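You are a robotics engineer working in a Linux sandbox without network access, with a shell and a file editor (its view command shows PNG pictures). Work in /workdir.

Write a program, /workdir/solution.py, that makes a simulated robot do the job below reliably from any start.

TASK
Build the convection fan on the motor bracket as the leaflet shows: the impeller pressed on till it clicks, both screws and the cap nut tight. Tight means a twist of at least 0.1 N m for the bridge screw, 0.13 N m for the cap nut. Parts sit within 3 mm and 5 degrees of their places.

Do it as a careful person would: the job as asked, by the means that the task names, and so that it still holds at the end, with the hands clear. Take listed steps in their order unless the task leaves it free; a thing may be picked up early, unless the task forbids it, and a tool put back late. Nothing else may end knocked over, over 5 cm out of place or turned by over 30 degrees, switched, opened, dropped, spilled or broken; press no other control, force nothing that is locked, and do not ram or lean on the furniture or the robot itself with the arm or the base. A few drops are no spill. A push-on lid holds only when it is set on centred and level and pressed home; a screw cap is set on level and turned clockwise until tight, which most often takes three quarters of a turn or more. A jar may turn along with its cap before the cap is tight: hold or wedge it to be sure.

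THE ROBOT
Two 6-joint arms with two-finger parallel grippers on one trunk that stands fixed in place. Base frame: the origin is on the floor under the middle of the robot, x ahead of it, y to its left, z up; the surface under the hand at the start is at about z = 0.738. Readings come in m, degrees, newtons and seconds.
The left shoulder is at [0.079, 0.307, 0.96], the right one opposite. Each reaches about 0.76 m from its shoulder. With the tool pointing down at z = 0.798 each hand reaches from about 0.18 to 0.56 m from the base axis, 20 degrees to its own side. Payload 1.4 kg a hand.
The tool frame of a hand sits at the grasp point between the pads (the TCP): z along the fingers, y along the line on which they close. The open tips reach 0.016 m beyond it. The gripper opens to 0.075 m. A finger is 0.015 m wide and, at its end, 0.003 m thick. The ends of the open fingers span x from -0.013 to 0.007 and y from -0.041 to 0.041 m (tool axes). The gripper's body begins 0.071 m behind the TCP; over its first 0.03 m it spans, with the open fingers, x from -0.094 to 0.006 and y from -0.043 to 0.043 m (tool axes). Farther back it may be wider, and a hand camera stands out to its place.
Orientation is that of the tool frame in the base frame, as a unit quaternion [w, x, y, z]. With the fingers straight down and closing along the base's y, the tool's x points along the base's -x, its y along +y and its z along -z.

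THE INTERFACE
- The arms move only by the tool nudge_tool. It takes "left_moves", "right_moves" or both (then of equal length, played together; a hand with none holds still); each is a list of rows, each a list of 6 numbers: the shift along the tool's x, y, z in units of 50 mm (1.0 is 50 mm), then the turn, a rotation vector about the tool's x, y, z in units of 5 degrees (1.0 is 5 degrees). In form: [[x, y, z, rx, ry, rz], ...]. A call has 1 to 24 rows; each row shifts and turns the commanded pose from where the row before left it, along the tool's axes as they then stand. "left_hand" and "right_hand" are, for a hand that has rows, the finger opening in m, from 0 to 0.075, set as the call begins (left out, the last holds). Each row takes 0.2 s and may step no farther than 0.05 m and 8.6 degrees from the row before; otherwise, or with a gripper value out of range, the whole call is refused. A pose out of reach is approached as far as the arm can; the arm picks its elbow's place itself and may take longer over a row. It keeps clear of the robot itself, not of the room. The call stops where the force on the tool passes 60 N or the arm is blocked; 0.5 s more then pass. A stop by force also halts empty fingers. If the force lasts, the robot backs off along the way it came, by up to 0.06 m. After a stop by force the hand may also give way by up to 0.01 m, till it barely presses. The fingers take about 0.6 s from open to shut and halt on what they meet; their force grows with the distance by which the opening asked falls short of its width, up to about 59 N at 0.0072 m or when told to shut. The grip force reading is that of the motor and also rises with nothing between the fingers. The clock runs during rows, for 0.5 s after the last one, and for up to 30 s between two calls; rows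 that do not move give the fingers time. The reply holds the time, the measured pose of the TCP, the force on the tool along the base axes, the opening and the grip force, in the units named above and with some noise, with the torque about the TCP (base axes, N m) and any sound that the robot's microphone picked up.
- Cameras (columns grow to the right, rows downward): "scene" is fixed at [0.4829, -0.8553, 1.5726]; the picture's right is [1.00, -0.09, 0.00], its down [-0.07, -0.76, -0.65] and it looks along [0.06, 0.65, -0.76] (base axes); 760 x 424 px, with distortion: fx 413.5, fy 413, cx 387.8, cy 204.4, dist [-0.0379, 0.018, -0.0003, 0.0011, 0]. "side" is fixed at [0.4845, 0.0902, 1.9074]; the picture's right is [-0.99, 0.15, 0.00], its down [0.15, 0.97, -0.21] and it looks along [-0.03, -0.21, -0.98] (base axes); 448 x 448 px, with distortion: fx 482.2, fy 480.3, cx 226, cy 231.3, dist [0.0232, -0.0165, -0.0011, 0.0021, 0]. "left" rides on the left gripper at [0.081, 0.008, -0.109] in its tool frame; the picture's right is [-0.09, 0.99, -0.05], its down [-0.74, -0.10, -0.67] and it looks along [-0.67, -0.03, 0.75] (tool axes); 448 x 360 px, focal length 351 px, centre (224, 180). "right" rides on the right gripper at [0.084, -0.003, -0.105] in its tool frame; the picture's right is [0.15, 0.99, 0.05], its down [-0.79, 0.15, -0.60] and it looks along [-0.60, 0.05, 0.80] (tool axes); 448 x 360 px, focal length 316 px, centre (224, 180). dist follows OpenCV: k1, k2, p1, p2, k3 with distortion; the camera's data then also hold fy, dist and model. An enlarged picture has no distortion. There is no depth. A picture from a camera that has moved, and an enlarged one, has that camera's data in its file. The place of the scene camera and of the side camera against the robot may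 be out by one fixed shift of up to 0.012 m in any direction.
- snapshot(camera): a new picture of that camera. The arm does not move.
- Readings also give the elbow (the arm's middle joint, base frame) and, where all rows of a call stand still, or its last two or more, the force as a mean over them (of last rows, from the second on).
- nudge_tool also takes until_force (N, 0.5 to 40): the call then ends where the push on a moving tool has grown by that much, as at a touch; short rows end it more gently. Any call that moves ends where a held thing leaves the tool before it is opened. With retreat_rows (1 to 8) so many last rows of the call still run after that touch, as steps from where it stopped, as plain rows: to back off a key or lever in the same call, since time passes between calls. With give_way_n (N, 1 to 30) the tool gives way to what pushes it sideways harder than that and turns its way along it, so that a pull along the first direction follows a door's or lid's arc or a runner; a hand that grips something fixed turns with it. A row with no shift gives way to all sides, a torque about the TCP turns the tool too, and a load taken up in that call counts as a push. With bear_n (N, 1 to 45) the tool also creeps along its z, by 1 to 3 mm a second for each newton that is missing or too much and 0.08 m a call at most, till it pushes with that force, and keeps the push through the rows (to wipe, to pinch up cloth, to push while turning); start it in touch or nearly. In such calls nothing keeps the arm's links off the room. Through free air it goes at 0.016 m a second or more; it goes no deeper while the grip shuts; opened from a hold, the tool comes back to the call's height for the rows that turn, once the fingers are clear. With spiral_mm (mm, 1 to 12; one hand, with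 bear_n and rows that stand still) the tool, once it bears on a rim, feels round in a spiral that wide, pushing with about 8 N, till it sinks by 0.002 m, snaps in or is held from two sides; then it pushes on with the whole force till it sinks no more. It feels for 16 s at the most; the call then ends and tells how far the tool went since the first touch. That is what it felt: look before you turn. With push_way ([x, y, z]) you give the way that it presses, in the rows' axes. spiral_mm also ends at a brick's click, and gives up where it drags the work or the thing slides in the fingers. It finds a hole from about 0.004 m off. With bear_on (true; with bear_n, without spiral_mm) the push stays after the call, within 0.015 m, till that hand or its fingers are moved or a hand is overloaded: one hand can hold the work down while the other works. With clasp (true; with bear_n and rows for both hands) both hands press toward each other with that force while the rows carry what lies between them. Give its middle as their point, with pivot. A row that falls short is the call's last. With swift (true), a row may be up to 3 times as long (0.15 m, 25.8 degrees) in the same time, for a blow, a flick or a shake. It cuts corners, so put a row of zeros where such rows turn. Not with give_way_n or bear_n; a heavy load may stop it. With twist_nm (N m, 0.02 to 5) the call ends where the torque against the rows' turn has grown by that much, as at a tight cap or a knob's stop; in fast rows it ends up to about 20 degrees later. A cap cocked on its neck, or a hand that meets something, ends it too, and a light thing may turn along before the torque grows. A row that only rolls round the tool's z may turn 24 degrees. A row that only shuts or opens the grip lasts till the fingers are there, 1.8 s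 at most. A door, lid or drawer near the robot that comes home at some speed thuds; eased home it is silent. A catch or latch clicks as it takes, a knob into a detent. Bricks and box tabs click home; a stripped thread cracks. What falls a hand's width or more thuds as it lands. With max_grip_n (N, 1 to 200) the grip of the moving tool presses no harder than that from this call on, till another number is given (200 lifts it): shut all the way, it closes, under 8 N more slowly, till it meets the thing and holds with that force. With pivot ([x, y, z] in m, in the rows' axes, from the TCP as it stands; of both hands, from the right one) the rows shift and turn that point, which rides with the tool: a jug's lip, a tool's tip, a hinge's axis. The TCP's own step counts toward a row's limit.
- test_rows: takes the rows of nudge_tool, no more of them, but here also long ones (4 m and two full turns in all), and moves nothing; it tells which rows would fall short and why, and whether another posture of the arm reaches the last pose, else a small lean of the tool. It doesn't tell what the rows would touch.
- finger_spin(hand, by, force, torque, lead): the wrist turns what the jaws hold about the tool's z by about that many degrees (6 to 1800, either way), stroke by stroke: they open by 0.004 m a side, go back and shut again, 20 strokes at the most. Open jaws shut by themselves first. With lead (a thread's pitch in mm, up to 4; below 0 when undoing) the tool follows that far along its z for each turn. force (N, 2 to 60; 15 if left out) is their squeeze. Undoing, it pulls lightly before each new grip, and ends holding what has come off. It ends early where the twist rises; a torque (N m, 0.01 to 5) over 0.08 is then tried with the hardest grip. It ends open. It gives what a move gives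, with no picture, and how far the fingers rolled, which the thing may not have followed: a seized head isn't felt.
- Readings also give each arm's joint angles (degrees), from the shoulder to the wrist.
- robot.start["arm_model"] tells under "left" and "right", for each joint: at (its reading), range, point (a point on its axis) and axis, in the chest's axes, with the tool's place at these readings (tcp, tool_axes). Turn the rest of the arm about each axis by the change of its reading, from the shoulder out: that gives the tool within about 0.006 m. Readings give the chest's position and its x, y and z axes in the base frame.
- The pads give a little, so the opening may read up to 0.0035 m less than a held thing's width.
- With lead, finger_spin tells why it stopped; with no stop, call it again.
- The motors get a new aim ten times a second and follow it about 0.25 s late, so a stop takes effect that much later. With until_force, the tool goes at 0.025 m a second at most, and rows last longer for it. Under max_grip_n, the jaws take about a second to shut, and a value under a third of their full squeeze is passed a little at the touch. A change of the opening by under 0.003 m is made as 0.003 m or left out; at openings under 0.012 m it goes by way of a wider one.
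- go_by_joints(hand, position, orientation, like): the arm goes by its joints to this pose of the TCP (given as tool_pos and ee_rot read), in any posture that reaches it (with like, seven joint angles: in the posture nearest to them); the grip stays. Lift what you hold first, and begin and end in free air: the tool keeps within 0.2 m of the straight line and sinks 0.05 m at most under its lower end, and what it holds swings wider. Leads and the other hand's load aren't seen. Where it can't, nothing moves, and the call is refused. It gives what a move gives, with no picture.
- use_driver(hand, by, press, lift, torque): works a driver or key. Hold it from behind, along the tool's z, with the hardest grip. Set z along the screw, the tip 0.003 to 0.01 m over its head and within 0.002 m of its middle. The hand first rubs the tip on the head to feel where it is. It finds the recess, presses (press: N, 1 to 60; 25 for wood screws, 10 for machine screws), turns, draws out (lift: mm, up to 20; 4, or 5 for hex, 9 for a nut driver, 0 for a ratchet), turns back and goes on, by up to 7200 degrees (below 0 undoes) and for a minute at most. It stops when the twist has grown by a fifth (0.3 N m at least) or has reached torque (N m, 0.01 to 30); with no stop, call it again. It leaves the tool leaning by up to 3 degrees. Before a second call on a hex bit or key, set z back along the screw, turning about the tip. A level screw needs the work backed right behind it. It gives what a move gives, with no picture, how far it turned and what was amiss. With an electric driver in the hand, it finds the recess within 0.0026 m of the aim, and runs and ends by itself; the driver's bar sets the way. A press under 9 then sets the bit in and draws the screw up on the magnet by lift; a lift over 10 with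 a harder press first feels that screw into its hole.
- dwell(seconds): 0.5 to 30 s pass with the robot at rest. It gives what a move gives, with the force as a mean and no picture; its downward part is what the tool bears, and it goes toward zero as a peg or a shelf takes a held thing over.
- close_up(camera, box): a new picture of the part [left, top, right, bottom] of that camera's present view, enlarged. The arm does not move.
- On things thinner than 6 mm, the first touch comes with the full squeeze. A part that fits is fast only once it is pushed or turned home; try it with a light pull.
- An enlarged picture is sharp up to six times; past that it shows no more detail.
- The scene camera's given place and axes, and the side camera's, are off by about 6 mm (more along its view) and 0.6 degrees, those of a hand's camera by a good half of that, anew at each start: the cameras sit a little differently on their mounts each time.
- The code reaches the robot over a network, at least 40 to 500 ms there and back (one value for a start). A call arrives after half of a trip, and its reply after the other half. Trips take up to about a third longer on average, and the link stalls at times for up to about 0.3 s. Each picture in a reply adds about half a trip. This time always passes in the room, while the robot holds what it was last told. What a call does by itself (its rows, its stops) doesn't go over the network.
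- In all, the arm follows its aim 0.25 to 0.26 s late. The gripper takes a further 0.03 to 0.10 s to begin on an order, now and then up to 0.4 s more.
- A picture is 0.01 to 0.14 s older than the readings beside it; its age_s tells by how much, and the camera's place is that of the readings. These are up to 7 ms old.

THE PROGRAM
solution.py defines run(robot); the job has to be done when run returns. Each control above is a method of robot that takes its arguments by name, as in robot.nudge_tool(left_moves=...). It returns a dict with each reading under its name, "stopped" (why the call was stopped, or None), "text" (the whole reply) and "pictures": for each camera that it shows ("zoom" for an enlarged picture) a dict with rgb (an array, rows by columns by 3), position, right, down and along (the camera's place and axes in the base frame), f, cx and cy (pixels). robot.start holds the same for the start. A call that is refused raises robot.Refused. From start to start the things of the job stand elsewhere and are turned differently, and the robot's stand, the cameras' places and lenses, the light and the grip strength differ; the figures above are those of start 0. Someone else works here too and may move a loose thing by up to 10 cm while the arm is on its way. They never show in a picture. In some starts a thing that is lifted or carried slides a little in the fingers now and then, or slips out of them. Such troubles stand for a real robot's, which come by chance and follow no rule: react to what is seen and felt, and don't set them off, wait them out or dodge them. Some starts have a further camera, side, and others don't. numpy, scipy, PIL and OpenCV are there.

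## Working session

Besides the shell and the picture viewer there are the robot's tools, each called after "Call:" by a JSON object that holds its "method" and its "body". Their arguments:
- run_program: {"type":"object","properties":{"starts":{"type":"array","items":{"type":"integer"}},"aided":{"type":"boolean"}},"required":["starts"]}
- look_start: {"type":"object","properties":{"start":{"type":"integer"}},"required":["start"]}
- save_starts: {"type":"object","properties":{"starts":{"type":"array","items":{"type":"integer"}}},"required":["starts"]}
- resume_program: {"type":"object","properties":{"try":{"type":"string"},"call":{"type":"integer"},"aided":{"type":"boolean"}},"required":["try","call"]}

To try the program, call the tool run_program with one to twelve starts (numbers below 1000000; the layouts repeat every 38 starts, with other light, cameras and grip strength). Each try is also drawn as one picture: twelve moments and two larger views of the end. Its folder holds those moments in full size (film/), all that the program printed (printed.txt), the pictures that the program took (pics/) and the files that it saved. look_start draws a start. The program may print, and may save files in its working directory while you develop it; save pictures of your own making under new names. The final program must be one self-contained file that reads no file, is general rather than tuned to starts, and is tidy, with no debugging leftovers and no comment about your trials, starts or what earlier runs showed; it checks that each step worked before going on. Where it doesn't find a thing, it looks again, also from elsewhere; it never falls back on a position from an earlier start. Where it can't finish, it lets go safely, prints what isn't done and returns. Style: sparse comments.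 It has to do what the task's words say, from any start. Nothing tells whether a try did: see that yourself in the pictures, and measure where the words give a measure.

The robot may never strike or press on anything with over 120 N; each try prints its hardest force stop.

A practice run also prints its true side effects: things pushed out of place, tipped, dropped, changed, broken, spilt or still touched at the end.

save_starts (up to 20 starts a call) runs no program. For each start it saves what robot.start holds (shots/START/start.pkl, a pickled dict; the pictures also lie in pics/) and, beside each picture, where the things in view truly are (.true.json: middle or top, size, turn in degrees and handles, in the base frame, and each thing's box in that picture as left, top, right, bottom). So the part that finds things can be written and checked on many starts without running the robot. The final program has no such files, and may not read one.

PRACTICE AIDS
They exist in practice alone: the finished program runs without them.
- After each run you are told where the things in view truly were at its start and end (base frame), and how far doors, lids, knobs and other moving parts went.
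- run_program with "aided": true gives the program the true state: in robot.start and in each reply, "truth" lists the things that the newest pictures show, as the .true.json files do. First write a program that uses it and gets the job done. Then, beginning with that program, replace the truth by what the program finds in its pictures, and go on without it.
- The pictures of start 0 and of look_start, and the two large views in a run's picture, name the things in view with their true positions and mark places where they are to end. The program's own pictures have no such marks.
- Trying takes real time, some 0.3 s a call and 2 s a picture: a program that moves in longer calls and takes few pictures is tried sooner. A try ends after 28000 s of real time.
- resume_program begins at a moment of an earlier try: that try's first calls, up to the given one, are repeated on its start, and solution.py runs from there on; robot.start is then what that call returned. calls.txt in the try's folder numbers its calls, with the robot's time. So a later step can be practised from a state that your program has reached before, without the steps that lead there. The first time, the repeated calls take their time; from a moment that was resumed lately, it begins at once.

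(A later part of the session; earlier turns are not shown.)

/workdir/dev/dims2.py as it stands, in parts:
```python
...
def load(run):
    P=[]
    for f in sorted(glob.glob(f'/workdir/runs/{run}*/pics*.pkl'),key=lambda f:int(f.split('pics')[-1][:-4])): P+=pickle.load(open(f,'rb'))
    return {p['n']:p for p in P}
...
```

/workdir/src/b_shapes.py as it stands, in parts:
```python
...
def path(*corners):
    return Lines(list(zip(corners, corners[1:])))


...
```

```bash
cd /workdir && awk '/^class Spinner/,/^class Fitter/' final.py; awk '/    def spin\(self, seat, helper\)/,/^# -+ finding/' final.py
```

```text
class Spinner:
    """Turns a screw or the nut with the fingers, stroke by stroke."""

    def __init__(self, arm, seat, spot, turns, opening):
        self.arm, self.seat, self.spot, self.turns, self.opening = arm, seat, spot, turns, opening
        self.shift, self.idle = np.zeros(3), [0.04] * 4

    def route(self):
        return [self.arm.joints(plumb(self.spot + self.shift, turn)) for turn in self.turns]

    def twist(self):
        return self.arm.torque - np.mean(self.idle)

    def holding(self):
        """Whether the part is between the jaws. If so, it has drawn them toward its axis, and the strokes follow."""
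        T, held = self.arm.pose(), self.arm.width > self.opening - 0.014
        pull = T[:2, 1] * (T[:2, 1] @ (apply(T, TIP) - self.spot - self.shift)[:2])
        self.shift[:2] = np.clip(self.shift[:2] + 0.5 * held * pull, -4 * MM, 4 * MM)
        return held

    def regrip(self, route):
        arm = self.arm
        if len(self.idle) % 4 == 0:
            arm.relax()
        arm.grip(self.opening, 1)
        arm.follow([q for q in route[:0:-1] if q[5] < arm.q[5]] + route[:1], rest=0, free=False)
        self.idle.append(-arm.torque)
        arm.trim(TIP, np.append((self.spot + self.shift)[:2], apply(arm.pose(), TIP)[2]), 1.3 * MM, lower=False, tries=2)
        arm.grip(0, 2)
        if not self.holding():
            raise Trouble('the fingers find nothing to turn')

    def dragged(self):
        """Whether the twist has been enough to push the whole fan aside."""
        return norm((apply(self.arm.pose(), TIP) - self.spot - self.shift)[:2]) > 9 * MM

    def stroke(self, wary=False, **stop):
        """Turns once through the sector; if wary, bit by bit. Tells whether the twist has risen."""
        arm, start, route = self.arm, self.arm.q[5], self.route()
        for part in np.array_split(route, len(route) // 3 if wary else 1):
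            risen = not arm.follow(list(part), rest=0, free=False, **stop) or self.twist() > 0.16 or self.dragged()
            if risen:
                break
        self.seat.turned += arm.q[5] - start
        return self.holding() and risen

    def drive_screw(self):
        """Turns until the twist has been ample for some strokes; the fingers may slip before it is felt."""
        seat, work = self.seat, 0
        last = max(6.2 * TURN, seat.turned + TURN)
        while work < 0.33 and seat.turned < last and len(self.idle) < 80:
            self.regrip(self.route())
            before = seat.turned
            if self.stroke() and seat.turned < 3.3 * TURN and len(self.turns) > 9:
                self.turns = self.turns[:-1]  # so early, it is the hand that meets something
            work = max(work + (seat.turned - before) * (min(self.twist(), 0.19) - 0.06), 0) * (seat.turned > 4.7 * TURN)
            self.shift[2] = np.clip(self.shift[2] - 0.5 * (apply(self.arm.pose(), TIP) - self.spot)[2], -2 * MM, 2 * MM)
            seat.felt |= work > 0.08

    def drive_nut(self):
        """Turns until the twist stops the hand, and then tries in small steps whether the nut stands an ample twist."""
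        seat, firm = self.seat, 0
        last = max(8 * TURN, seat.turned + 1.5 * TURN)
        while firm < 2 and seat.turned < last and len(self.idle) < 60:
            self.regrip(self.route())
            late = seat.turned > 3.5 * TURN
            if self.stroke(late, twist_nm=0.14 if late else 0.25):
                firm += 2 if late and self.dragged() else self.firmness()
        seat.felt |= firm > 0

    def firmness(self):
        stops, twists = self.route()[max(len(self.turns) // 2 - 3, 0):][:7], []
        self.regrip(stops)
        for q in [q for pair in zip(stops, stops[1:]) for q in np.linspace(*pair, 3)[1:]]:
            self.arm.follow([q], free=False)
            twists.append(self.twist())
            if twists[-1] > 0.21 or self.dragged():
                return 2
        return int(np.mean(twists[-4:]) > 0.12)


class Fitter(Hands):
    def spin(self, seat, helper):
        """Turns a threaded part, while the other hand holds against it. Gives the arm that did it."""
        thing, bracket, (tight, level) = seat.part, self.mounted['bracket'], THREADS[seat.kind]
        opening, spot = (GRIPS[thing.kind][0].width + 9) * MM, np.array([seat.place[0], 0, level])

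        def at(turn, lift=0.0):
            return plumb(bracket.place(spot + UP * lift), turn)
        seat.tries += 1
        if seat.kind == 'nut':
            self.wedge(helper)
        turns, arm = max(((self.sector(arm, thing, at(0), opening), arm) for arm in self.arms if not arm.busy),
                         key=lambda pair: len(pair[0]) - 4 * (pair[1] is helper))
        if seat.kind == 'screw' and turns and seat.tries < 4:
            with suppress(Blocked):
                self.steady(arm.partner, [arm.surface(arm.joints(at(turn))) for turn in np.linspace(turns[0], turns[-1], 4)])
                turns = self.sector(arm, thing, at(0), opening)
        if len(turns) < 4:
            raise Trouble(f'there is no room to turn the {thing.kind}')
        spare = min(2 * (seat.tries - seat.rounds - (len(turns) < 20)), len(turns) // 4)
        turns, middle = turns[spare:len(turns) - spare], turns[len(turns) // 2]
        wide = opening + 6 * MM * (seat.awry and not seat.turned)
        self.travel(arm, at(middle, 0.027), wide)
        if seat.turned:
            self.assume(thing, [seat.place[0], 0, np.interp(seat.turned, (0, 5 * TURN), (seat.place[2], tight))], 0, 1.5)
        self.review(arm.side)
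        if not self.look(arm, thing, thing.doubt(deviations(0.3, 3, 1, 5)), np.pi) and seat.tries > 1 and not seat.felt:
            self.seated(None, thing, np.inf, 3)
            self.travel(arm, at(middle, 0.027), wide)
        arm.go(at(middle), 4 * MM)
        if wide > opening:
            arm.grip(0, 2)
        spinner = Spinner(arm, seat, bracket.place(spot), turns, opening)
        (spinner.drive_nut if seat.kind == 'nut' else spinner.drive_screw)()
        seat.rounds += 1
        arm.grip(opening, 1)
        arm.rise(0.027, 5 * MM)
        return arm

    def steady(self, arm, swept):
        """Holds the bracket down by its plate, clear of the points that the other arm will sweep."""
        bracket, spaces = self.mounted['bracket'], {0: Space(self, arm, extra=swept), 0.04: Space(self, arm)}

        def at(spot, askew, tilt, roll, lift=0.0):
            return poke(arm, bracket.place([*spot, 7 * MM + lift]), askew, tilt, roll)

        def cost(way):
            return (way[2] - 40 * DEG) ** 2 + sum(spaces[h].cost(at(*way, h), self.level() + 9 * MM, 0.022) for h in spaces)
        spots = itertools.product(np.linspace(-0.067, 0.067, 4), (-0.044, 0.044))
        way = min(itertools.product(spots, np.linspace(-0.8, 0.8, 5), np.arange(30, 61, 10) * DEG, ROLLS), key=cost)
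        if cost(way) == np.inf:
            raise Blocked('the plate is out of reach')
        self.travel(arm, at(*way, 0.04), SHUT)
        self.review(arm.side)
        arm.relax()
        arm.go(at(*way), 5 * MM, free=False)
        arm.send([row for push in (2, 4, 6, 8) for row in arm.rows_to(arm.command(arm.joints(at(*way)), push=push))])
        arm.busy = True

    def wedge(self, arm):
        """Puts shut fingertips between two vanes of the impeller, so that the rotor cannot turn along."""
        impeller = self.mounted['impeller']
        space, toward = Space(self, arm, (impeller,)), bearing(arm.base - impeller.place())

        def at(gap, tilt, roll, lift=0.0):
            gap += wrap(yaw_of(impeller.pose()) + np.pi / 8 - gap, np.pi / 4)
            axes = hand_axes(np.pi + (gap + toward) / 2, tilt) @ rot(UP * roll)
            return pose(impeller.place() + rot(UP * gap) @ [0.049, 0, 0.01 + lift], axes) @ pose(-TIP)

        def cost(way):
            return 2 * (way[0] - toward) ** 2 + 9 * (way[1] - 65 * DEG) ** 2 + (way[2] > 0) + sum(
                awkwardness(q) + tightness(space.room(q, 0), 0.02) for q in (arm.joints(at(*way, h)) for h in (0, 0.05)))
        first = toward + wrap(yaw_of(impeller.pose()) + np.pi / 8 - toward, np.pi / 4)
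        way = min(itertools.product(first + np.arange(-1, 2) * np.pi / 4, np.array([48, 55, 65, 75]) * DEG,
                                    np.array([-90, 90]) * DEG), key=cost)
        self.travel(arm, at(*way, 0.05), SHUT)
        arm.relax()
        for lift in (0.022, 0):
            if not any(self.look(arm, impeller, impeller.doubt(deviations(off, off, 0.3, 4)), np.pi) for off in (0.5, 3)):
                raise Trouble('the impeller cannot be made out')
            arm.go(at(*way, lift), 5 * MM)
        arm.busy = True


# ---------------------------------------------------------------- finding things
```

View /workdir/runs/051_start33/film.png

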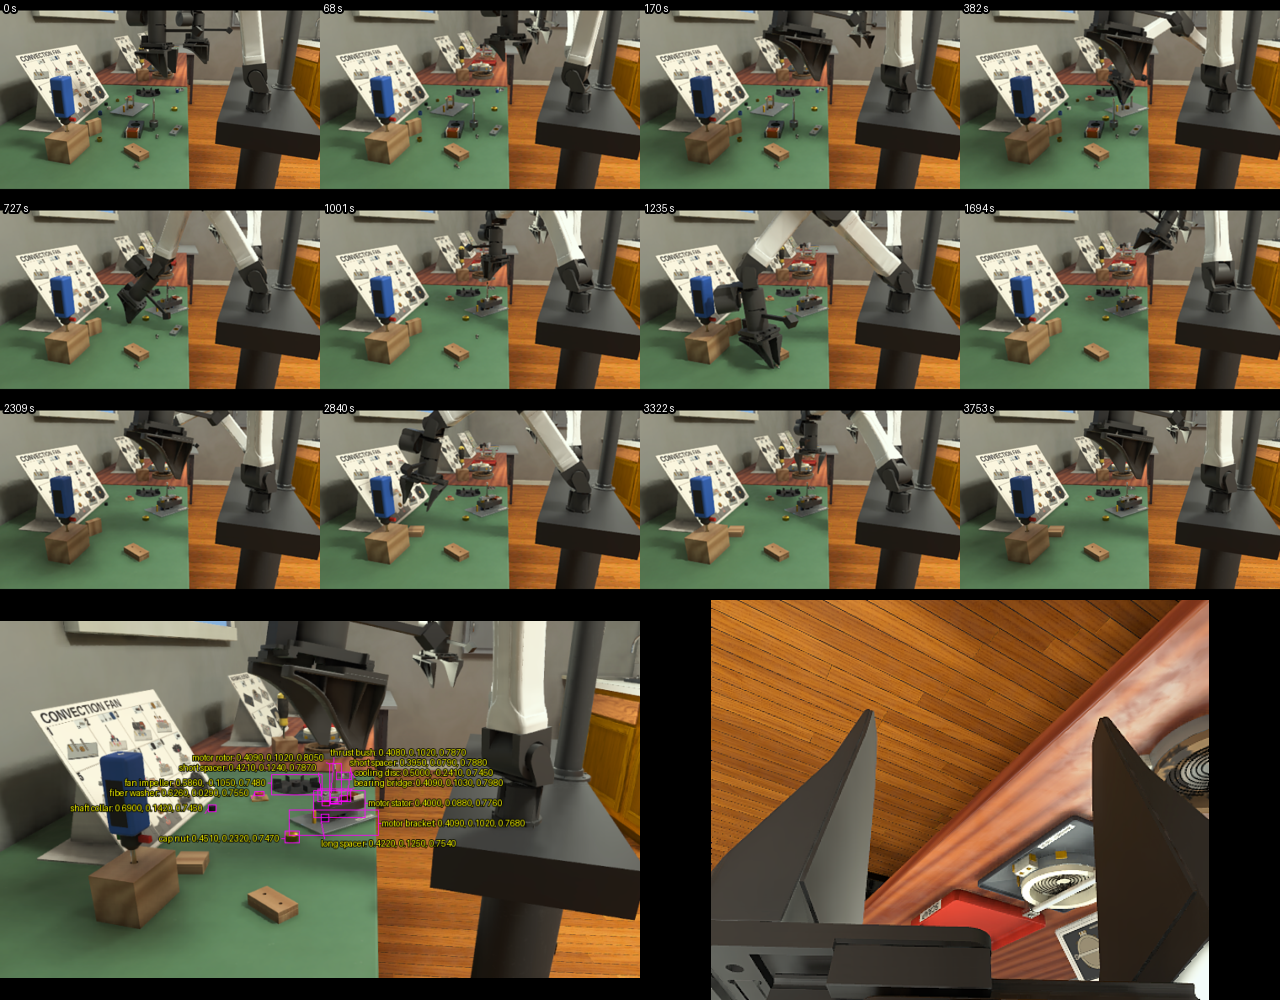

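```bash
cd /workdir && awk '/^class Hands/,/    def attach/' final.py
```

```text
class Hands(Bench):
    """Takes things, carries them and sets them down."""

    def travel(self, arm, T, opening=None):
        if not arm.partner.busy:
            self.park(arm.partner)
        arm.parked = False
        self.move(arm, T, opening)

    def move(self, arm, T, opening=None):
        """Goes to T by a free way. The fingers are set at once, or on arrival if they have no room here."""
        space, goal = Space(self, arm), np.clip(arm.joints(T), LOWEST + DEG, HIGHEST - DEG)
        if opening and min(space.hand_room(arm.pose(), width) for width in np.linspace(arm.width, opening, 7)) > 8 * MM:
            arm.follow(space.route(goal, max(arm.width, opening)), opening)
        else:
            arm.follow(space.route(goal, arm.width))
            if opening:
                arm.grip(opening)

    def park(self, arm):
        if not arm.parked:
            self.move(arm, pose(arm.base + [0.2, -0.22 * arm.mirror, 0.04], hand_axes(-0.8 * arm.mirror, 10 * DEG)))
            arm.parked = True

    def withdraw(self, arm, least=0.03, margin=0.0):
        """Rises straight up until nothing stands between the fingers or in the held part, nor within a margin of them."""
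        low = arm.held.points() if arm.held else apply(arm.pose(), [TIP])
        points = Space(self, arm).points
        near = cKDTree(low[:, :2]).query(points[:, :2])[0] < (5 * MM if arm.held else arm.width / 2) + margin
        height = max(least, points[near, 2].max(initial=0) + 0.015 - low[:, 2].min())
        goal = arm.pose()[2, 3] + min(height, 0.13)
        for tolerance in (MM, 7 * MM, 7 * MM):
            if goal - arm.pose()[2, 3] > tolerance:
                arm.rise(goal - arm.pose()[2, 3], (5 if arm.held else 8) * MM)
        arm.busy = False

    def look(self, arm, thing, doubt=None, turn=0, least=0.0):
        """Measures a thing, and its neighbours, with the arm's camera."""
        margin = 0 if doubt is None else 2.4 * doubt[0, 0] ** 0.5
        view = self.zoom(arm.side, thing.place(thing.middle), thing.size + 0.008 + margin)
        lying = thing.pose()[2, 2] < 0.5
        usual = {'screw': 0.33 - 0.09 * (lying and thing.parent is not self.top), 'nut': 0.45 - 0.13 * lying}
        found = self.measure(view, thing, doubt, max(least, usual.get(thing.kind, 0.45)), turn)
        if found:
            self.measure_others(view, thing.place(), thing.size + 0.02, thing)
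        return found

    def peer(self, point):
        """Brings a free hand's camera close over a point, from a side that it has not looked from yet. Gives that arm."""
        options, arms = [], [arm for arm in self.arms if not (arm.held or arm.partner.held or arm.busy)]
        for arm, tilt, roll, lean, distance in itertools.product(
                arms, (-0.3, 0, 0.25, 0.5, 0.75), (-1.6, -0.8, 0, 0.8, 1.6), (-0.45, 0, 0.45), (0.13, 0.2)):
            axes = hand_axes(bearing(point - arm.base), tilt, lean) @ rot(UP * roll)
            T = pose(point, axes) @ pose([0.4 * (distance - 0.05), 0, -distance])
            eye = apply(T, arm.mount[:3, 3])
            cost = (0.3 * awkwardness(arm.joints(T)) + 2 * angle_between(eye - point, UP) ** 2 + 5 * distance + 0.5 * arm.parked
                    + sum(3 * np.exp(-(norm(eye - other) / 0.08) ** 2) for other in self.eyes[-4:]))
            options.append((cost, arm, T, eye))
        spaces = {arm: Space(self, arm) for arm in arms}
        free = (option for option in sorted(options, key=lambda option: option[0])
                if option[0] < np.inf and spaces[option[1]].room(option[1].joints(option[2]), 0.075) > 0.02)
        for _, arm, T, eye in itertools.islice(free, 4):
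            self.eyes.append(eye)
            with suppress(Blocked):
                self.travel(arm, T, 0.075)
                return arm
        return None

    def vantages(self, arm, point):
        """Arms to look at a point with: the given one where it stands, then from two more places."""
        return filter(None, itertools.chain([arm], map(self.peer, [point] * 2)))

    def examine(self, arm, thing, shift=6):
        """Makes sure of a loose thing that may have shifted by some millimetres."""
        doubt = thing.doubt(deviations(shift, 0, 0, 6), pivot=thing.middle)
        if not any(self.look(eye, thing, doubt, np.pi) for eye in self.vantages(arm, thing.place(thing.middle))):
            raise Lost(thing)

    def measure_others(self, view, point, radius, done, guide=None, arm=None):
        """Measures what stands round a point, and gives what was seen. A guide is sought farther afield."""
        near = [thing for thing in self.things if thing is not done and norm(thing.points() - point, axis=1).min() < radius]
        return [thing for thing in sorted(near, key=lambda thing: -thing.size) if self.measure(
            view, thing, thing.doubt(deviations(0.8, 0.3, 0.2, 1.5)) if thing is guide else None, 0.5, astray=arm)]

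    def pick(self, hold):
        arm, thing = hold.arm, hold.thing

        def aim(distance):
            return pose(hold.back * distance) @ thing.pose() @ hold.grip
        space, wide = Space(self, arm), min(hold.width + 0.026, 0.075)
        distance = max((0.045, 0.065, 0.09, 0.12), key=lambda d: (
            slack(arm.joints(aim(d))) > 0, min(space.hand_room(aim(d), wide), 0.012) + 6 * MM * hold.in_sight(d)))
        faint = len(self.failed) > 2
        hidden = faint or not hold.in_sight(distance)
        if hidden:
            self.examine(None, thing)
        self.travel(arm, aim(distance), wide)
        seen = self.look(arm, thing, thing.doubt(deviations(6, 0, 0, 6), pivot=thing.middle), np.pi)
        if not (seen or hidden):
            self.failed.append(hold.tool)
            raise Lost(thing)
        planned, hold = hold, Hold(Space(self, arm, [thing]), thing, thing.pose(), hold.style, bearing(aim(0)[:3, 1]), hold.tilt)
        if hold.check() > planned.cost + 1.5 or norm(untwist(inv(planned.tool) @ hold.tool) / deviations(12, 12, 12, 12)) > 1:
            raise Trouble(f'the {thing.kind} has moved')
        if space.hand_room(aim(distance), hold.opening) > 6 * MM:
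            distance = min(distance, np.ptp(thing.points()[:, 2]) + 6 * MM)
        self.failed.append(hold.tool)
        arm.relax()
        arm.go(aim(distance), opening=hold.opening)
        seen = self.look(arm, thing, thing.doubt(deviations(1.5 if seen else 3, 0.5, 0, 1)))
        if hold.in_sight(distance) and not (seen or faint):
            raise Trouble(f'the {thing.kind} cannot be made out between the fingers')
        if hold.room < 5 * MM:
            arm.trim(PAD, apply(aim(distance), PAD), max(0.25 * hold.room, 0.5 * MM), tries=4)
        start = arm.pose()
        arm.follow(arm.line(start, pose(apply(aim(0), PAD) - apply(start, PAD)) @ start, 4 * MM))
        arm.trim(PAD, apply(aim(0), PAD), 1.2 * MM, tries=3)
        arm.grip(0, 4)
        if not -4 * MM < arm.width - hold.width < 3 * MM:
            arm.grip(hold.opening)
            raise Trouble(f'the grip on the {thing.kind} missed')
        self.failed.clear()
        self.attach(hold)
        self.withdraw(arm)

    def attach(self, hold):
```

```bash
cd /workdir && awk '/^# -+ free space/,/^# -+ planning/' final.py; sed -n 512,540p runs/051_start33/calls.txt | tr '\n' ';'; ls runs/051_start33/film
```

```text
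# ---------------------------------------------------------------- free space

FAR = 0.025


class Blocked(Trouble):
    """No way has room enough."""


def body_distance(points, base):
    shelf = np.maximum(points[:, 0] - 0.18, points[:, 2] - 0.86)
    return np.minimum(shelf, norm(points[:, :2] - base[:2], axis=1) - 0.09)


def awkwardness(q, leeway=0.0):
    room = slack(q) / DEG + leeway
    return np.inf if room < 3 else 0.15 * max(0, 9 - room) + 0.15 * q[5] ** 2 + 0.8 * q[4] ** 2


def tightness(room, wanted=6 * MM):
    return np.inf if room < 1.2 * MM else 6 * max(0, 1 - room / wanted) ** 2


class Space:
    """What an arm has to keep clear of."""

    def __init__(self, bench, arm, without=(), extra=()):
        self.arm, self.level = arm, bench.level()
        things = [thing for thing in bench.things if thing not in without and thing is not arm.held]
        arms = [arm.partner.surface(arm.partner.q)] if arm.partner.busy else []
        self.points = np.vstack([bench.clutter, *extra, *arms] + [thing.points() for thing in things])
        self.tree = cKDTree(self.points)

    def near(self, T, floor=-np.inf):
        """The points near the hand and above a floor, in the tool's frame."""
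        p = apply(inv(T), self.points)
        return p[(abs(p - (0, 0, -0.09)) < (0.145, 0.09, 0.135)).all(1) & (self.points[:, 2] > floor)]

    def hand_room(self, T, width, floor=-np.inf):
        corners = apply(T, self.arm.corners)
        return np.concatenate([*self.arm.distance(self.near(T, floor), width), corners[:, 2] - self.level - 3 * MM,
                               body_distance(corners, self.arm.base), [FAR]]).min()

    def link_room(self, q):
        centres, radii = self.arm.balls(q)
        return (np.minimum(self.tree.query(centres, distance_upper_bound=0.1)[0], centres[:, 2] - self.level) - radii)[:-3].min()

    def room(self, q, width):
        T = self.arm.pose(q)
        tips = apply(T, [(0, width / 2, 0.016), (0, -width / 2, 0.016)])
        room = min(self.hand_room(T, width), self.link_room(q), tips[:, 2].min() - self.level)
        if self.arm.held:
            load = apply(T @ self.arm.held.local(), self.arm.held.skin[::1 + len(self.arm.held.skin) // 250])
            load[:, 2] -= self.arm.held.weight * MM
            room = min(room, self.tree.query(load, distance_upper_bound=FAR)[0].min(),
                       load[:, 2].min() - self.level, body_distance(load, self.arm.base).min())
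        return room

    def cost(self, T, floor, wanted):
        """How awkward and how cramped it is to have the shut hand at T."""
        q = self.arm.joints(T)
        cost = awkwardness(q)
        return cost + tightness(min(self.hand_room(T, 0, floor), self.link_room(q)), wanted) if cost < np.inf else cost

    def sight(self, T, point):
        """Whether the hand's camera sees a point with the tool at T."""
        camera = T @ self.arm.mount
        seen = apply(inv(camera), point)
        ray = np.linspace(point, camera[:3, 3], 60)[int(0.9 / norm(seen)):]
        return (abs(seen[:2]) + 3 * MM < seen[2] * self.arm.field).all() and (
            self.tree.query(ray, distance_upper_bound=3 * MM)[0] > 1).all()

    def raised(self, q, height):
        """Stops on the way straight up to a height."""
        rise = height - forward(q, self.arm.base)[2, 3]
        return [lifted(q, part) for part in np.linspace(0, rise, 1 + max(0, int(np.ceil(rise / 0.055))))[1:]]

    def detours(self, start, goal):
        yield []
        low = min(forward(q, self.arm.base)[2, 3] for q in (start, goal))
        for rise in (0.03, 0.06, 0.09, 0.12, 0.15, 0.19, 0.24):
            yield self.raised(start, low + rise) + self.raised(goal, low + rise)[::-1]
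        for height, rise in itertools.product((0.2, 0.28), (0.05, 0.12, 0.2)):
            hub = inverse(pose([0.3, 0, self.level + height], hand_axes(0, 15 * DEG)), self.arm.base * UP)
            hubs = [np.concatenate([q[:1], hub[1:5], q[5:] / 2]) for q in (start, goal)]
            yield self.raised(start, low + rise) + hubs + self.raised(goal, low + rise)[::-1]

    def steps(self, stops):
        route = []
        for a, b in zip(stops, stops[1:]):
            x = untwist(inv(forward(a, self.arm.base)) @ forward(b, self.arm.base))
            n = int(np.ceil(max(norm(x[:3]) / 0.028, norm(x[3:]) / (7 * DEG), abs(b - a).max() / (8 * DEG)) - 1e-6))
            route += [a + (b - a) * (k + 1) / n for k in range(n)]
        before = ([stops[0]] * 2 + route)[-2]
        return route[:-1] + [before + (stops[-1] - before) * share for share in (0.6, 0.9, 1)]

    def soundings(self, route, width):
        """Places along a route with the room at each; the less room, the closer together."""
        room = 0
        for a, b in zip([self.arm.q] + route, route):
            x = untwist(inv(forward(a, self.arm.base)) @ forward(b, self.arm.base))
            length, share = norm(x[:3]) + 0.06 * norm(x[3:]) + 1e-9, 0
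            while share < 1:
                share = min(1, share + (max(room, 0) + 5 * MM) / length)
                q = a + share * (b - a)
                room = self.room(q, width)
                yield self.arm.pose(q)[:3, 3], room

    def route(self, goal, width):
        """Joint readings that lead to the goal by the lowest way that has room."""
        ends = [(self.arm.pose(q)[:3, 3], self.room(q, width)) for q in (self.arm.q, goal)]
        least = min(4 * MM, min(room for _, room in ends) - 2 * MM)
        best, best_lack = None, np.inf
        for detour in self.detours(self.arm.q, goal):
            route, lack = self.steps([self.arm.q, *detour, goal]), 0
            for place, room in self.soundings(route, width):
                wanted = min(0.02, *(end_room - 2 * MM + 0.2 * norm(place - end) for end, end_room in ends))
                lack = max(lack, wanted - room) if room > least else np.inf
                if lack >= best_lack - MM:
                    break
            else:
                best, best_lack = route, lack
            if best_lack < MM:
                break
        if best is None:
            raise Blocked(f'the {self.arm.side} arm finds no free way')
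        return best


# ---------------------------------------------------------------- planning
512 1020.0 s nudge_tool;513 1021.3 s nudge_tool;514 1024.8 s nudge_tool;515 1025.2 s close_up;516 1026.1 s close_up;517 1032.5 s nudge_tool;518 1032.9 s close_up;519 1034.5 s go_by_joints;520 1036.6 s nudge_tool;521 1037.0 s close_up;522 1039.6 s nudge_tool;523 1041.1 s nudge_tool;524 1042.7 s nudge_tool;525 1044.2 s nudge_tool;526 1046.1 s nudge_tool;527 1048.8 s nudge_tool;528 1053.2 s nudge_tool;529 1054.4 s go_by_joints;530 1055.5 s go_by_joints;531 1057.4 s dwell;532 1058.5 s go_by_joints;533 1060.2 s nudge_tool;534 1060.7 s close_up;535 1065.8 s nudge_tool;536 1066.2 s snapshot;537 1067.0 s close_up;538 1067.9 s close_up;539 1068.8 s close_up;540 1075.0 s nudge_tool;00_0s.png
01_68s.png
02_170s.png
03_382s.png
04_727s.png
05_1001s.png
06_1235s.png
07_1694s.png
08_2309s.png
09_2840s.png
10_3322s.png
11_3753s.png
```

```bash
cd /workdir && cat > dev/pp.py <<'EOF'
import sys,glob,os,json,numpy as np,cv2
run=sys.argv[1]; ns=[int(a) for a in sys.argv[3:]]; cols=int(sys.argv[2])
F=sorted((f for f in glob.glob(f'/workdir/runs/{run}/pics/*.png') if '/000_' not in f),key=lambda f:int(os.path.basename(f).split('_')[0]))
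N=[int(l.split()[0]) for l in open(f'/workdir/runs/{run}/calls.txt') if 'close_up' in l or 'snapshot' in l]
D=dict(zip(N,F)); ims=[]
for n in ns:
    n=min(N,key=lambda k:abs(k-n)) if n>0 else N[n]
    j=json.load(open(D[n][:-3]+'json')); p,a=np.array(j['position']),np.array(j['along'])
    print(n,os.path.basename(D[n]),p.round(3),a.round(2))
    im=cv2.resize(cv2.imread(D[n]),(400,320)); cv2.putText(im,str(n),(5,20),0,0.7,(0,255,255),2); ims.append(im)
while len(ims)%cols: ims.append(ims[0]*0)
cv2.imwrite('/workdir/pics/m.png',np.vstack([np.hstack(ims[k:k+cols]) for k in range(0,len(ims),cols)]))
EOF
python3 dev/pp.py 051_start33 3 516 518 521 534 536 541
```

```text
516 570_zoom.png [0.451 0.171 1.   ] [-0.38 -0.57 -0.73]
518 572_zoom.png [0.359 0.36  0.926] [ 0.07 -0.3  -0.95]
521 575_zoom.png [0.352 0.371 0.9  ] [ 0.06 -0.3  -0.95]
534 589_zoom.png [0.265 0.257 0.99 ] [ 0.72 -0.49 -0.49]
536 591_left.png [0.365 0.197 0.998] [-0.17 -0.25 -0.95]
542 597_left.png [0.271 0.11  0.968] [ 0.43  0.57 -0.7 ]
```

View /workdir/pics/m.png

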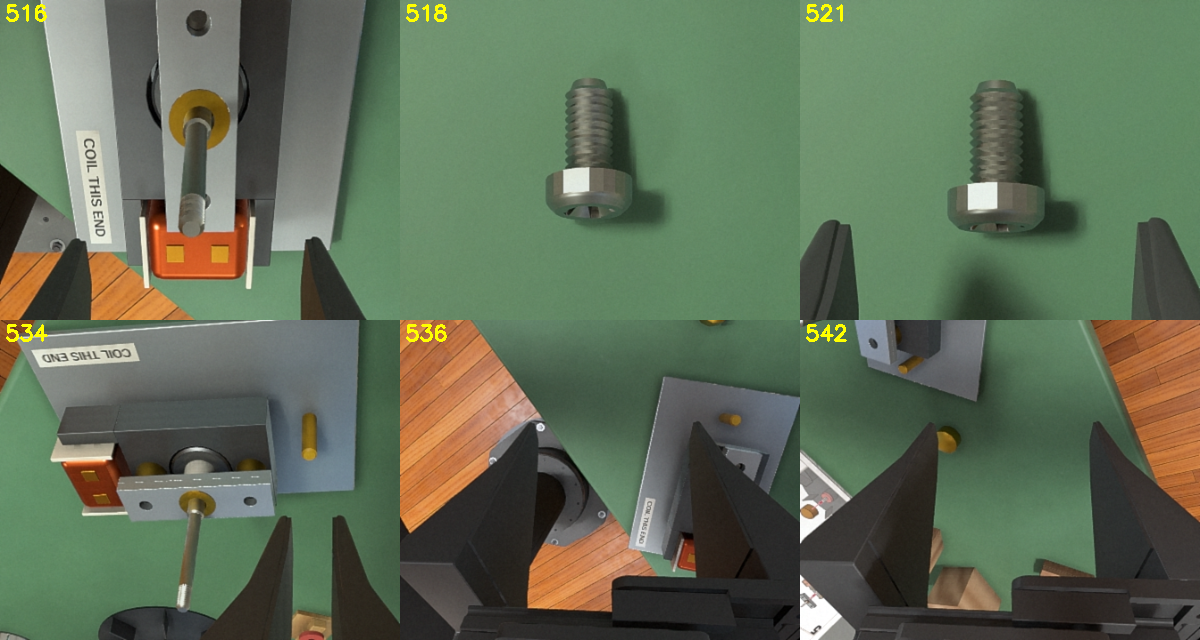

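```bash
cd /workdir && cat > /tmp/t58.py <<'EOF'
import pickle,glob,os,numpy as np
from scipy.spatial.transform import Rotation as Ro
out=[];runs=0
for f in sorted(glob.glob('/workdir/runs/0[345]*_start*/log.pkl')):
    try: C=pickle.load(open(f,'rb'))[0]
    except Exception as e: continue
    if len(C)<500 or C[0][0]>3: continue
    runs+=1
    for i,(n,nm,k,r) in enumerate(C):
        if isinstance(r,dict) and 'left the tool' in (r.get('stopped') or ''):
            side='left' if 'left_moves' in k else 'right'
            p=np.array(r[side+'_tool_pos'])
            # last grip
            g=[c for c in C[:i] if c[2].get(side+'_hand')==0][-1]; gp=np.array(g[3][side+'_tool_pos'])
            tr=[t for c in C[:i] if c[0]<g[0] and c[0]>g[0]-8 for t in c[3].get('truth',[]) if 'middle' in t and 'block' not in t['name'] and 'rest' not in t['name']]
            if not tr: continue
            t0=min(tr,key=lambda t:np.linalg.norm(np.array(t['middle'])-gp))
            later=[t for c in C[i:i+110] for t in c[3].get('truth',[]) if t['name']==t0['name']][:14]
            if not later: print(f,n,t0['name'],'gone'); continue
            t1=min(later,key=lambda t:np.linalg.norm((np.array(t['middle'])-p)[:2]))
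            out.append((t0['name'],round((p[2]-0.75)*1000),round(np.linalg.norm((np.array(t1['middle'])-p)[:2])*1000),f.split('/')[-2],n))
print(runs,len(out))
import itertools
for name,g in itertools.groupby(sorted(out),key=lambda o:o[0]):
    print(name,' '.join(f'{o[1]}:{o[2]}' for o in g))
EOF
python3 /tmp/t58.py 2>&1 | cut -c1-700 | tail -30
```

```text
106 0
```

```bash
cd /workdir && python3 - <<'EOF'
import pickle
C=pickle.load(open('/workdir/runs/050_start95/log.pkl','rb'))[0]
t=[c for c in C if 'truth' in c[3]]
print(len(t),str(t[300][3]['truth'])[:500])
print(set(c[3].get('stopped') for c in C))
EOF
grep -n "truth" dev/debug.py | head
```

```text
1315 [{'name': 'motor bracket', 'centre': [0.311, -0.02, 0.77], 'size': [0.16, 0.11, 0.058], 'yaw': -42.0, 'tilt': 0, 'foot_top_z': [0.741, 0.799]}, {'name': 'long spacer', 'centre': [0.292, -0.003, 0.756], 'size': [0.016, 0.016, 0.016], 'yaw': -135.0, 'tilt': 0, 'foot_top_z': [0.748, 0.764]}, {'name': 'short spacer', 'centre': [0.237, -0.193, 0.747], 'size': [0.016, 0.016, 0.012], 'yaw': 162.0, 'tilt': 0, 'foot_top_z': [0.741, 0.753]}, {'name': 'long spacer', 'centre': [0.33, -0.037, 0.756], 'size':
{None, 'stopped in row 5 (right hand): the torque grew by the amount asked; the commanded pose is now the measured one', 'stopped in row 2 (right hand): the force on the tool passed its limit at 60 N (the readings are from after the stop); the commanded pose is now the measured one', 'stopped in row 4 (right hand): the torque grew by the amount asked; the commanded pose is now the measured one'}
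19:            if 'truth' in r: TRUTH['now'] = r['truth']
33:    if KEEP: _PICS.append(dict(n=v.n, cam=camera, png=cv2.imencode('.jpg', v.rgb, [1, 97])[1], f=v.f, cx=v.centre[0] + .5, cy=v.centre[1] + .5, C=v.frame.pose(), level=self.level(), arms=[(a.q.copy(), a.width, a.pose(), a.mount, a.camera.local(), a.play.copy(), a.held and a.held.kind) for a in self.arms], truth=TRUTH.get('now'), things=[(t.kind, t.pose()) for t in self.things]))
58:    if 'truth' in robot.start: TRUTH['now'] = robot.start['truth']
66:def from_truth(B, robot):
67:    TR = [t for t in robot.start['truth'] if t['name'] in NAMES]
126:        T = robot.snapshot(camera=cam).get('truth', [])
```

```bash
cd /workdir && sed -i "s/'middle'/'centre'/g" /tmp/t58.py && python3 /tmp/t58.py 2>&1 | cut -c1-700 | tail -30
```

```text
106 31
bearing bridge 35:13 35:35
bridge screw 79:4 80:4 80:4 81:4
cap nut 122:13 135:16 146:68
fan impeller 27:1 51:5 59:1 131:20 140:20 151:8 174:23
long spacer 50:17
motor bracket 65:13 65:16 89:10 93:7 115:60
motor rotor 74:14
motor stator 62:12 175:4 175:18 178:104 219:73 277:8
short spacer 32:1 63:41
```

```bash
cd /workdir && for n in 1148 1269 1502 1723 1954; do sed -n "$((n-3)),$((n+10))p" runs/051_start33/calls.txt | awk '{printf "%s %s %s; ",$1,$2,substr($4,1,5)}'; echo; done; python3 dev/pp.py 051_start33 3 1147 1268 1501 1722 1953 -1
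```

```text
1145 2117.1 close; 1146 2117.9 close; 1147 2118.7 close; 1148 2120.3 go_by; 1149 2126.3 nudge; 1150 2129.2 nudge; 1151 2129.6 snaps; 1152 2130.5 close; 1153 2131.4 close; 1154 2132.3 close; 1155 2137.4 nudge; 1156 2137.8 snaps; 1157 2138.7 close; 1158 2139.5 close; 
1266 2286.0 close; 1267 2291.5 nudge; 1268 2291.9 close; 1269 2293.7 go_by; 1270 2299.3 nudge; 1271 2299.7 snaps; 1272 2300.6 close; 1273 2301.5 close; 1274 2302.3 close; 1275 2307.4 nudge; 1276 2307.8 snaps; 1277 2308.7 close; 1278 2309.6 close; 1279 2310.4 close; 
1499 2669.1 close; 1500 2672.2 nudge; 1501 2672.6 close; 1502 2674.4 go_by; 1503 2677.6 nudge; 1504 2678.0 snaps; 1505 2679.0 close; 1506 2679.8 close; 1507 2680.7 close; 1508 2687.0 nudge; 1509 2688.3 nudge; 1510 2688.7 snaps; 1511 2689.8 close; 1512 2690.6 close; 
1720 2996.3 close; 1721 3004.2 nudge; 1722 3004.7 close; 1723 3006.4 go_by; 1724 3009.1 nudge; 1725 3009.5 snaps; 1726 3010.3 close; 1727 3011.1 close; 1728 3012.0 close; 1729 3018.3 nudge; 1730 3018.7 snaps; 1731 3019.8 close; 1732 3020.6 close; 1733 3021.4 close; 
1951 3353.5 close; 1952 3362.0 nudge; 1953 3362.4 close; 1954 3364.3 go_by; 1955 3369.9 nudge; 1956 3370.3 snaps; 1957 3371.3 close; 1958 3372.1 close; 1959 3373.0 close; 1960 3378.0 nudge; 1961 3378.4 snaps; 1962 3379.3 close; 1963 3380.2 close; 1964 3381.0 close; 
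1147 1215_zoom.png [0.534 0.279 0.888] [ 0.45  0.83 -0.33]
1268 1337_zoom.png [ 0.436 -0.237  0.917] [ 0.48 -0.28 -0.83]
1501 1573_zoom.png [0.486 0.514 0.974] [ 0.26 -0.63 -0.73]
1722 1797_zoom.png [ 0.438 -0.237  0.92 ] [ 0.48 -0.28 -0.83]
1953 2030_zoom.png [ 0.377 -0.204  0.879] [ 0.75 -0.42 -0.52]
2128 2207_zoom.png [0.473 0.011 1.036] [-0.41  0.61 -0.68]
```

View /workdir/pics/m.png

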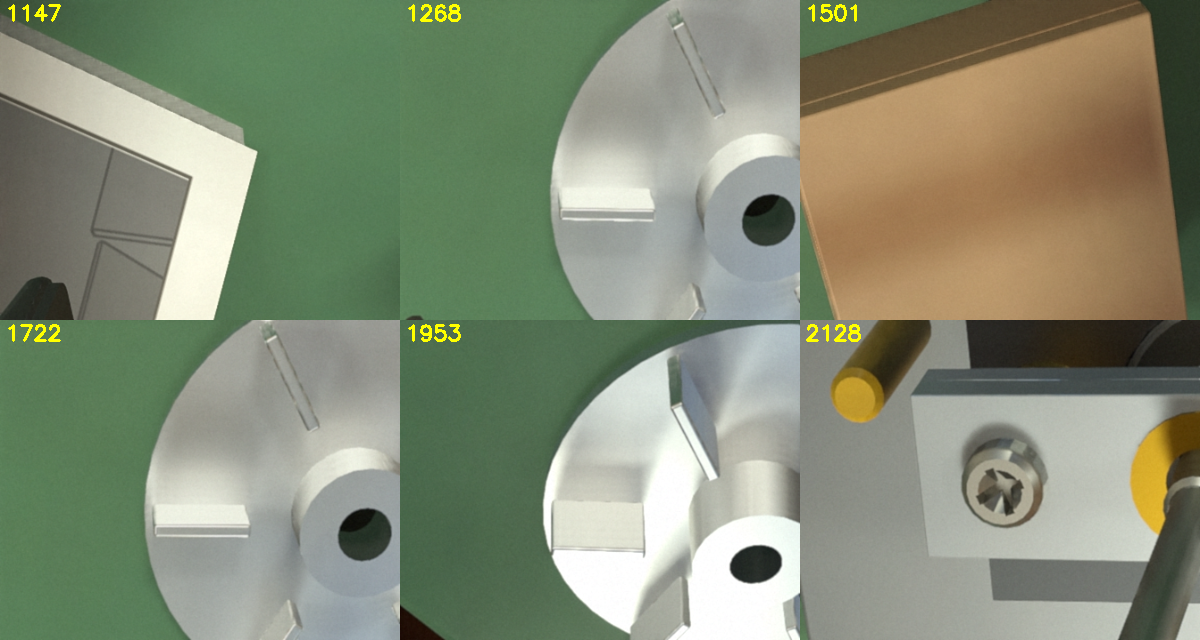

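```bash
cd /workdir && sed -n 55,196p src/k_find.py; sed -n 244,275p src/k_find.py
```

```text
    """Surveys the bench and finds parts by their colours and edges."""

    def __init__(self, robot):
        super().__init__(robot)
        self.fresh, self.doubts, self.last_seen, self.lax = {}, Counter(), {}, False

    def candidates(self, view, tones, kind, attitude):
        """Poses at which a part could lie, by the colours alone, each with a score."""
        C, (points, names) = view.frame.pose(), probes(kind, attitude[2, :3])
        points = apply(attitude, points)
        middle = points.mean(0)
        size = norm(points - middle, axis=1).max()
        step = max(2, int(0.3 * min(size, 2.2 * points.std(0)[:2].min()) * view.f / (C[2, 3] - self.level())))
        pixels = np.mgrid[4:view.size[0] - 4:step, 4:view.size[1] - 4:step].reshape(2, -1).T
        rays = np.column_stack([(pixels - view.centre) / view.f, np.ones(len(pixels))]) @ C[:3, :3].T
        spots = C[:3, 3] + rays * (self.level() + middle[2] - C[2, 3]) / np.minimum(rays[:, 2:], -0.05)
        spots = spots[in_reach(spots) & (self.shore is None or self.inland(spots + [CELL, 0, 0]) > 0)]
        circle = np.column_stack([np.cos(TURNS), np.sin(TURNS), 0 * TURNS])
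        spots = spots[tone_share(view, tones, spots[:, None] + circle[::2] * 0.4 * size, names[:12]) > 0.2]
        if len(spots):
            spots = spots[~self.hider(view)(apply(inv(C), spots))]
        period = SYMMETRY.get(kind, 0) if abs(attitude[2, 2]) > 0.9 else 2 * np.pi
        turns = np.arange(0, period if period > 3 else 1e-3, 30 * DEG if size < 0.02 else 15 * DEG)
        scores = np.zeros((len(turns), len(spots)))
        for row, turn in zip(scores, turns):
            offsets = (points - middle) @ rot(UP * turn).T
            row += tone_share(view, tones, spots[:, None] + offsets, names)
            row -= 0.6 * tone_share(view, tones, spots[:, None] + offsets * 2.4, names)
        bare = tone_share(view, tones, spots[:, None] + circle * (1.4 * size + 6 * MM), 'bench')
        score = scores.max(0) + np.minimum(bare - 0.4, 0.3 * (bare - 0.4))
        found = []
        while len(found) < 4 and score.max(initial=0) > 0.42:
            k = score.argmax()
            found.append((score[k], yawed(turns[scores[:, k].argmax()], spots[k]) @ pose(-middle) @ attitude))
            score[norm(spots - spots[k], axis=1) < 1.5 * size] = 0
        return found

    def overlap(self, points, things, exact=False):
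        """The share of the points that lie within things, or within their hulls."""
        inside = 0
        for thing in things:
            solids = [shape for shape in thing.shapes if shape.solid] if exact else [Hull(thing.skin / MM)]
            inside += np.min([solid.distance(apply(inv(thing.pose()), points)) for solid in solids], 0) < 0
        return np.mean(inside)

    def likeness(self, view, kind, T, ledge, least):
        """The fit of a part some millimetres off T, its merit, and whether its edges and its colours are there."""
        thing = self.add(kind, T, np.zeros(6))
        thing.fix(view.frame, T)
        errors = deviations(7 + 50 * thing.size, 1, 1, 5) if ledge else deviations(2 + 50 * thing.size, 3, 1, 5)
        fit = self.compare(view, thing, thing.doubt(errors, pivot=thing.middle), np.pi)
        self.forget(thing)
        if fit:
            T, toned = view.frame.pose() @ fit.T, colour(view, kind, fit.T, self.lax or fit.score > 0.8) > 0.55 or kind in LARGE
            borne = not ledge or self.overlap(apply(T, thing.middle) - np.outer(np.arange(14) * MM, UP), [ledge], True)
            say('confirm', view.cam, kind, T[:3, 3] / MM, f'{fit.score:.2f} {fit.share:.2f} {fit.count} {toned} {self.overlap(core(kind, T), self.things, ledge):.2f}', borne); DBG(view, thing, fit)
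            if fit.good(least) and toned and borne and self.overlap(core(kind, T), self.things, ledge) < 0.2:
                return fit, fit.score * min(fit.share, 0.7) - 0.002 * fit.strain, fit.share > min(0.7, 1.5 - fit.score)
        return fit, 0, False

    def confirm(self, camera, kind, T, ledge=None, least=0.55):
        """Takes an enlarged picture of a candidate, and adds the part in the attitude that matches best.

        Where a ledge is named, T is no more than a spot on that part."""
        thing = self.add(kind, T, np.zeros(6))
        centre = thing.place(thing.middle)
        self.forget(thing)
        floor, margin, fallen = (T[2, 3], 0.023, True) if ledge else (self.level(), 0.01, kind in self.last_seen)
        crowded = not ledge and self.overlap(core(kind, T), self.things) > 0.4
        view, found = None if crowded else self.zoom(camera, centre, 1.3 * thing.size + margin), [(None, 0, False, None)]
        for attitude in attitudes(kind, fallen)[bool(ledge) and kind == 'washer':] if view else []:
            ray, middle = centre - view.frame.place(), apply(attitude, thing.middle)
            guess = pose(centre + ray * (floor + middle[2] - centre[2]) / ray[2] - middle) @ attitude
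            found.append((*self.likeness(view, kind, guess, ledge, least), attitude))
        fit, _, there, attitude = max(found, key=lambda entry: entry[1])
        if there:
            T = view.frame.pose() @ fit.T @ inv(attitude)
            thing = self.add(kind, yawed(yaw_of(T), [*T[:2, 3], floor]) @ attitude,
                             deviations(100, 4 if fallen and not ledge else 0.1, 0.1, 20), ledge)
            self.take(view, thing, fit)
            self.fresh[thing] = camera if camera in self.fixed else None
            say('FOUND', kind, thing.place(thing.middle) / MM, round(thing.pose()[2, 2], 1), ledge and ledge.kind, tr(kind))
            if kind == 'washer' and attitude[2, 3] and not self.known('rest'):
                self.fresh[self.add('rest', pose([*thing.place()[:2], self.level()]), deviations(4, 0.1, 0.1, 5))] = None
            self.unchart(self.things[-1])
        return there

    def unchart(self, thing):
        """A part that was missed at first may stand in the map as clutter."""
        points = thing.points()
        near = cKDTree(points[:, :2]).query(self.clutter[:, :2])[0] < 0.012
        if self.shore is not None and thing.kind not in self.last_seen:
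            self.clutter = self.clutter[~near]

    def known(self, kind):
        return [thing for thing in self.things if thing.kind == kind]

    def missing(self):
        return PARTS - Counter(thing.kind for thing in self.things)

    def spot(self, camera, view):
        """Looks for all missing parts in a picture."""
        outlines = [view.pixels(apply(inv(view.frame.pose()) @ thing.pose(), shape.skin(5 * MM)))
                    for thing in self.things for shape in thing.shapes if shape.solid and thing.kind != 'rest']
        known = cv2.dilate(filled(view.rgb.shape[:2], [u for u in outlines if view.inside(u, -20).any()]), None) > 0
        tones = {tone: mask | known if tone == 'bench' else mask & ~known for tone, mask in view.tones(self.lax).items()}
        for kind in [kind for kind in self.missing() if all(self.blur(view, twin) < 0.012 for twin in self.known(kind))]:
            found = [entry for attitude in attitudes(kind, kind == 'rotor' and kind in self.last_seen)
                     for entry in self.candidates(view, tones, kind, attitude)]
            for _, T in sorted(found, key=lambda entry: -entry[0])[:self.missing()[kind] + 2]:
                if self.missing()[kind]:
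                    say('cand', kind, T[:3, 3] / MM)
                    self.confirm(camera, kind, T)

    def shows(self, view, thing):
        points = apply(inv(view.frame.pose()) @ thing.pose(), thing.skin[::1 + len(thing.skin) // 60])
        return np.mean(view.inside(view.pixels(points), 8) & ~self.hider(view, thing)(points))

    def blur(self, view, thing):
        return np.trace(self.belief.relation(view.frame, thing)[1][:3, :3]) ** 0.5

    def scan(self, camera, view):
        """Gets its bearings from the large known things, checks fresh finds from this side, and looks for more."""
        large = [thing for thing in self.things if thing.size > 0.025 and thing.kind != 'rest' and self.shows(view, thing) > 0.4]
        for thing in sorted(large, key=lambda thing: -thing.size):
            self.measure(view, thing, least=0.55)
        for thing in [thing for thing in self.things if self.fresh.get(thing, camera) != camera]:
            if self.shows(view, thing) < 0.7 or self.blur(view, thing) > 0.015:
                continue
            close = self.zoom(camera, thing.place(thing.middle), 1.3 * thing.size + 0.01)
            if self.measure(close, thing, thing.doubt(deviations(1, 0, 0, 3), pivot=thing.middle), 0.5, np.pi):
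                del self.fresh[thing]
            elif self.shows(view, thing) > 0.9:
                say('unconfirmed', thing.kind, camera)
                self.doubts[thing] += 1
                if self.doubts[thing] > 2:
                    self.forget(thing)
        for first, second in itertools.combinations(self.things, 2):
            if first.kind == second.kind and norm(first.place(first.middle) - second.place(second.middle)) < 8 * MM:
                self.forget(second)
        self.spot(camera, view)
        view.maps.clear()
    def search(self, kind, thorough=True):
        """Looks for one more part of a kind: where it was last, on other parts and, if thorough, all over the bench."""
        count, near = len(self.known(kind)), [self.last_seen[kind]] if kind in self.last_seen else []
        grid = np.array([(x, y) for y in np.arange(-0.54, 0.5, 0.14) for x in (0.28, 0.45, 0.62)])
        grid = grid[self.inland(grid + [0.05, 0]) > 0] + np.random.default_rng(len(self.eyes)).uniform(-1, 1, 2) * [0.03, 0.07]

        def tour(*views):
            for camera, view in itertools.chain(*views):
                self.scan(camera, view)
                if len(self.known(kind)) > count:
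                    return True
            return False
        say('SEARCH', kind, near, thorough, tr(kind))
        found = (tour(self.close_views(near * 2), self.fixed_views(near, 0.16)) or self.search_ledges(kind)
                 or thorough and tour(self.wide_views() if near or self.lax else [], self.close_views(grid)))
        self.lax ^= thorough and not found
        return found

    def regain(self):
        """Finds where the fan stands, after something may have pushed it. Tells whether it was seen."""
        bracket, near = self.mounted['bracket'], next((arm for arm in self.arms if not arm.parked), None)
        riders = [thing for thing in self.things if thing.parent is bracket]
        for shift, turn in ((4, 0), (20, 35 * DEG), (45, np.pi)):
            for camera in itertools.chain((arm.side for arm in self.vantages(near, bracket.place())), self.fixed):
                view = self.zoom(camera, bracket.place(UP * 0.04), 0.074 + 2 * shift * MM)
                if self.measure(view, bracket, bracket.doubt(deviations(shift, 0, 0, 3)), 0.43, turn, riders=riders):
                    self.measure_others(view, bracket.place(), 0.13, None)
                    return True
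        return False

    def register(self, view, C):
        """The pose, near C, from which an earlier picture shows the things where they are now known to be."""
```

```bash
cd /workdir && python3 - <<'EOF'
import cv2,glob,numpy as np
F=sorted(glob.glob('runs/051_start33/film/*.png'))
ims=[cv2.imread(F[k]) for k in (0,7,8,9,10,11)]
print(ims[0].shape)
h,w=ims[0].shape[:2]
ims=[cv2.resize(i[int(h*.3):int(h*.95),int(w*.08):int(w*.5)],(420,360)) for i in ims]
cv2.imwrite('pics/m.png',np.vstack([np.hstack(ims[:3]),np.hstack(ims[3:])]))
EOF
```

```text
(400, 640, 3)
```

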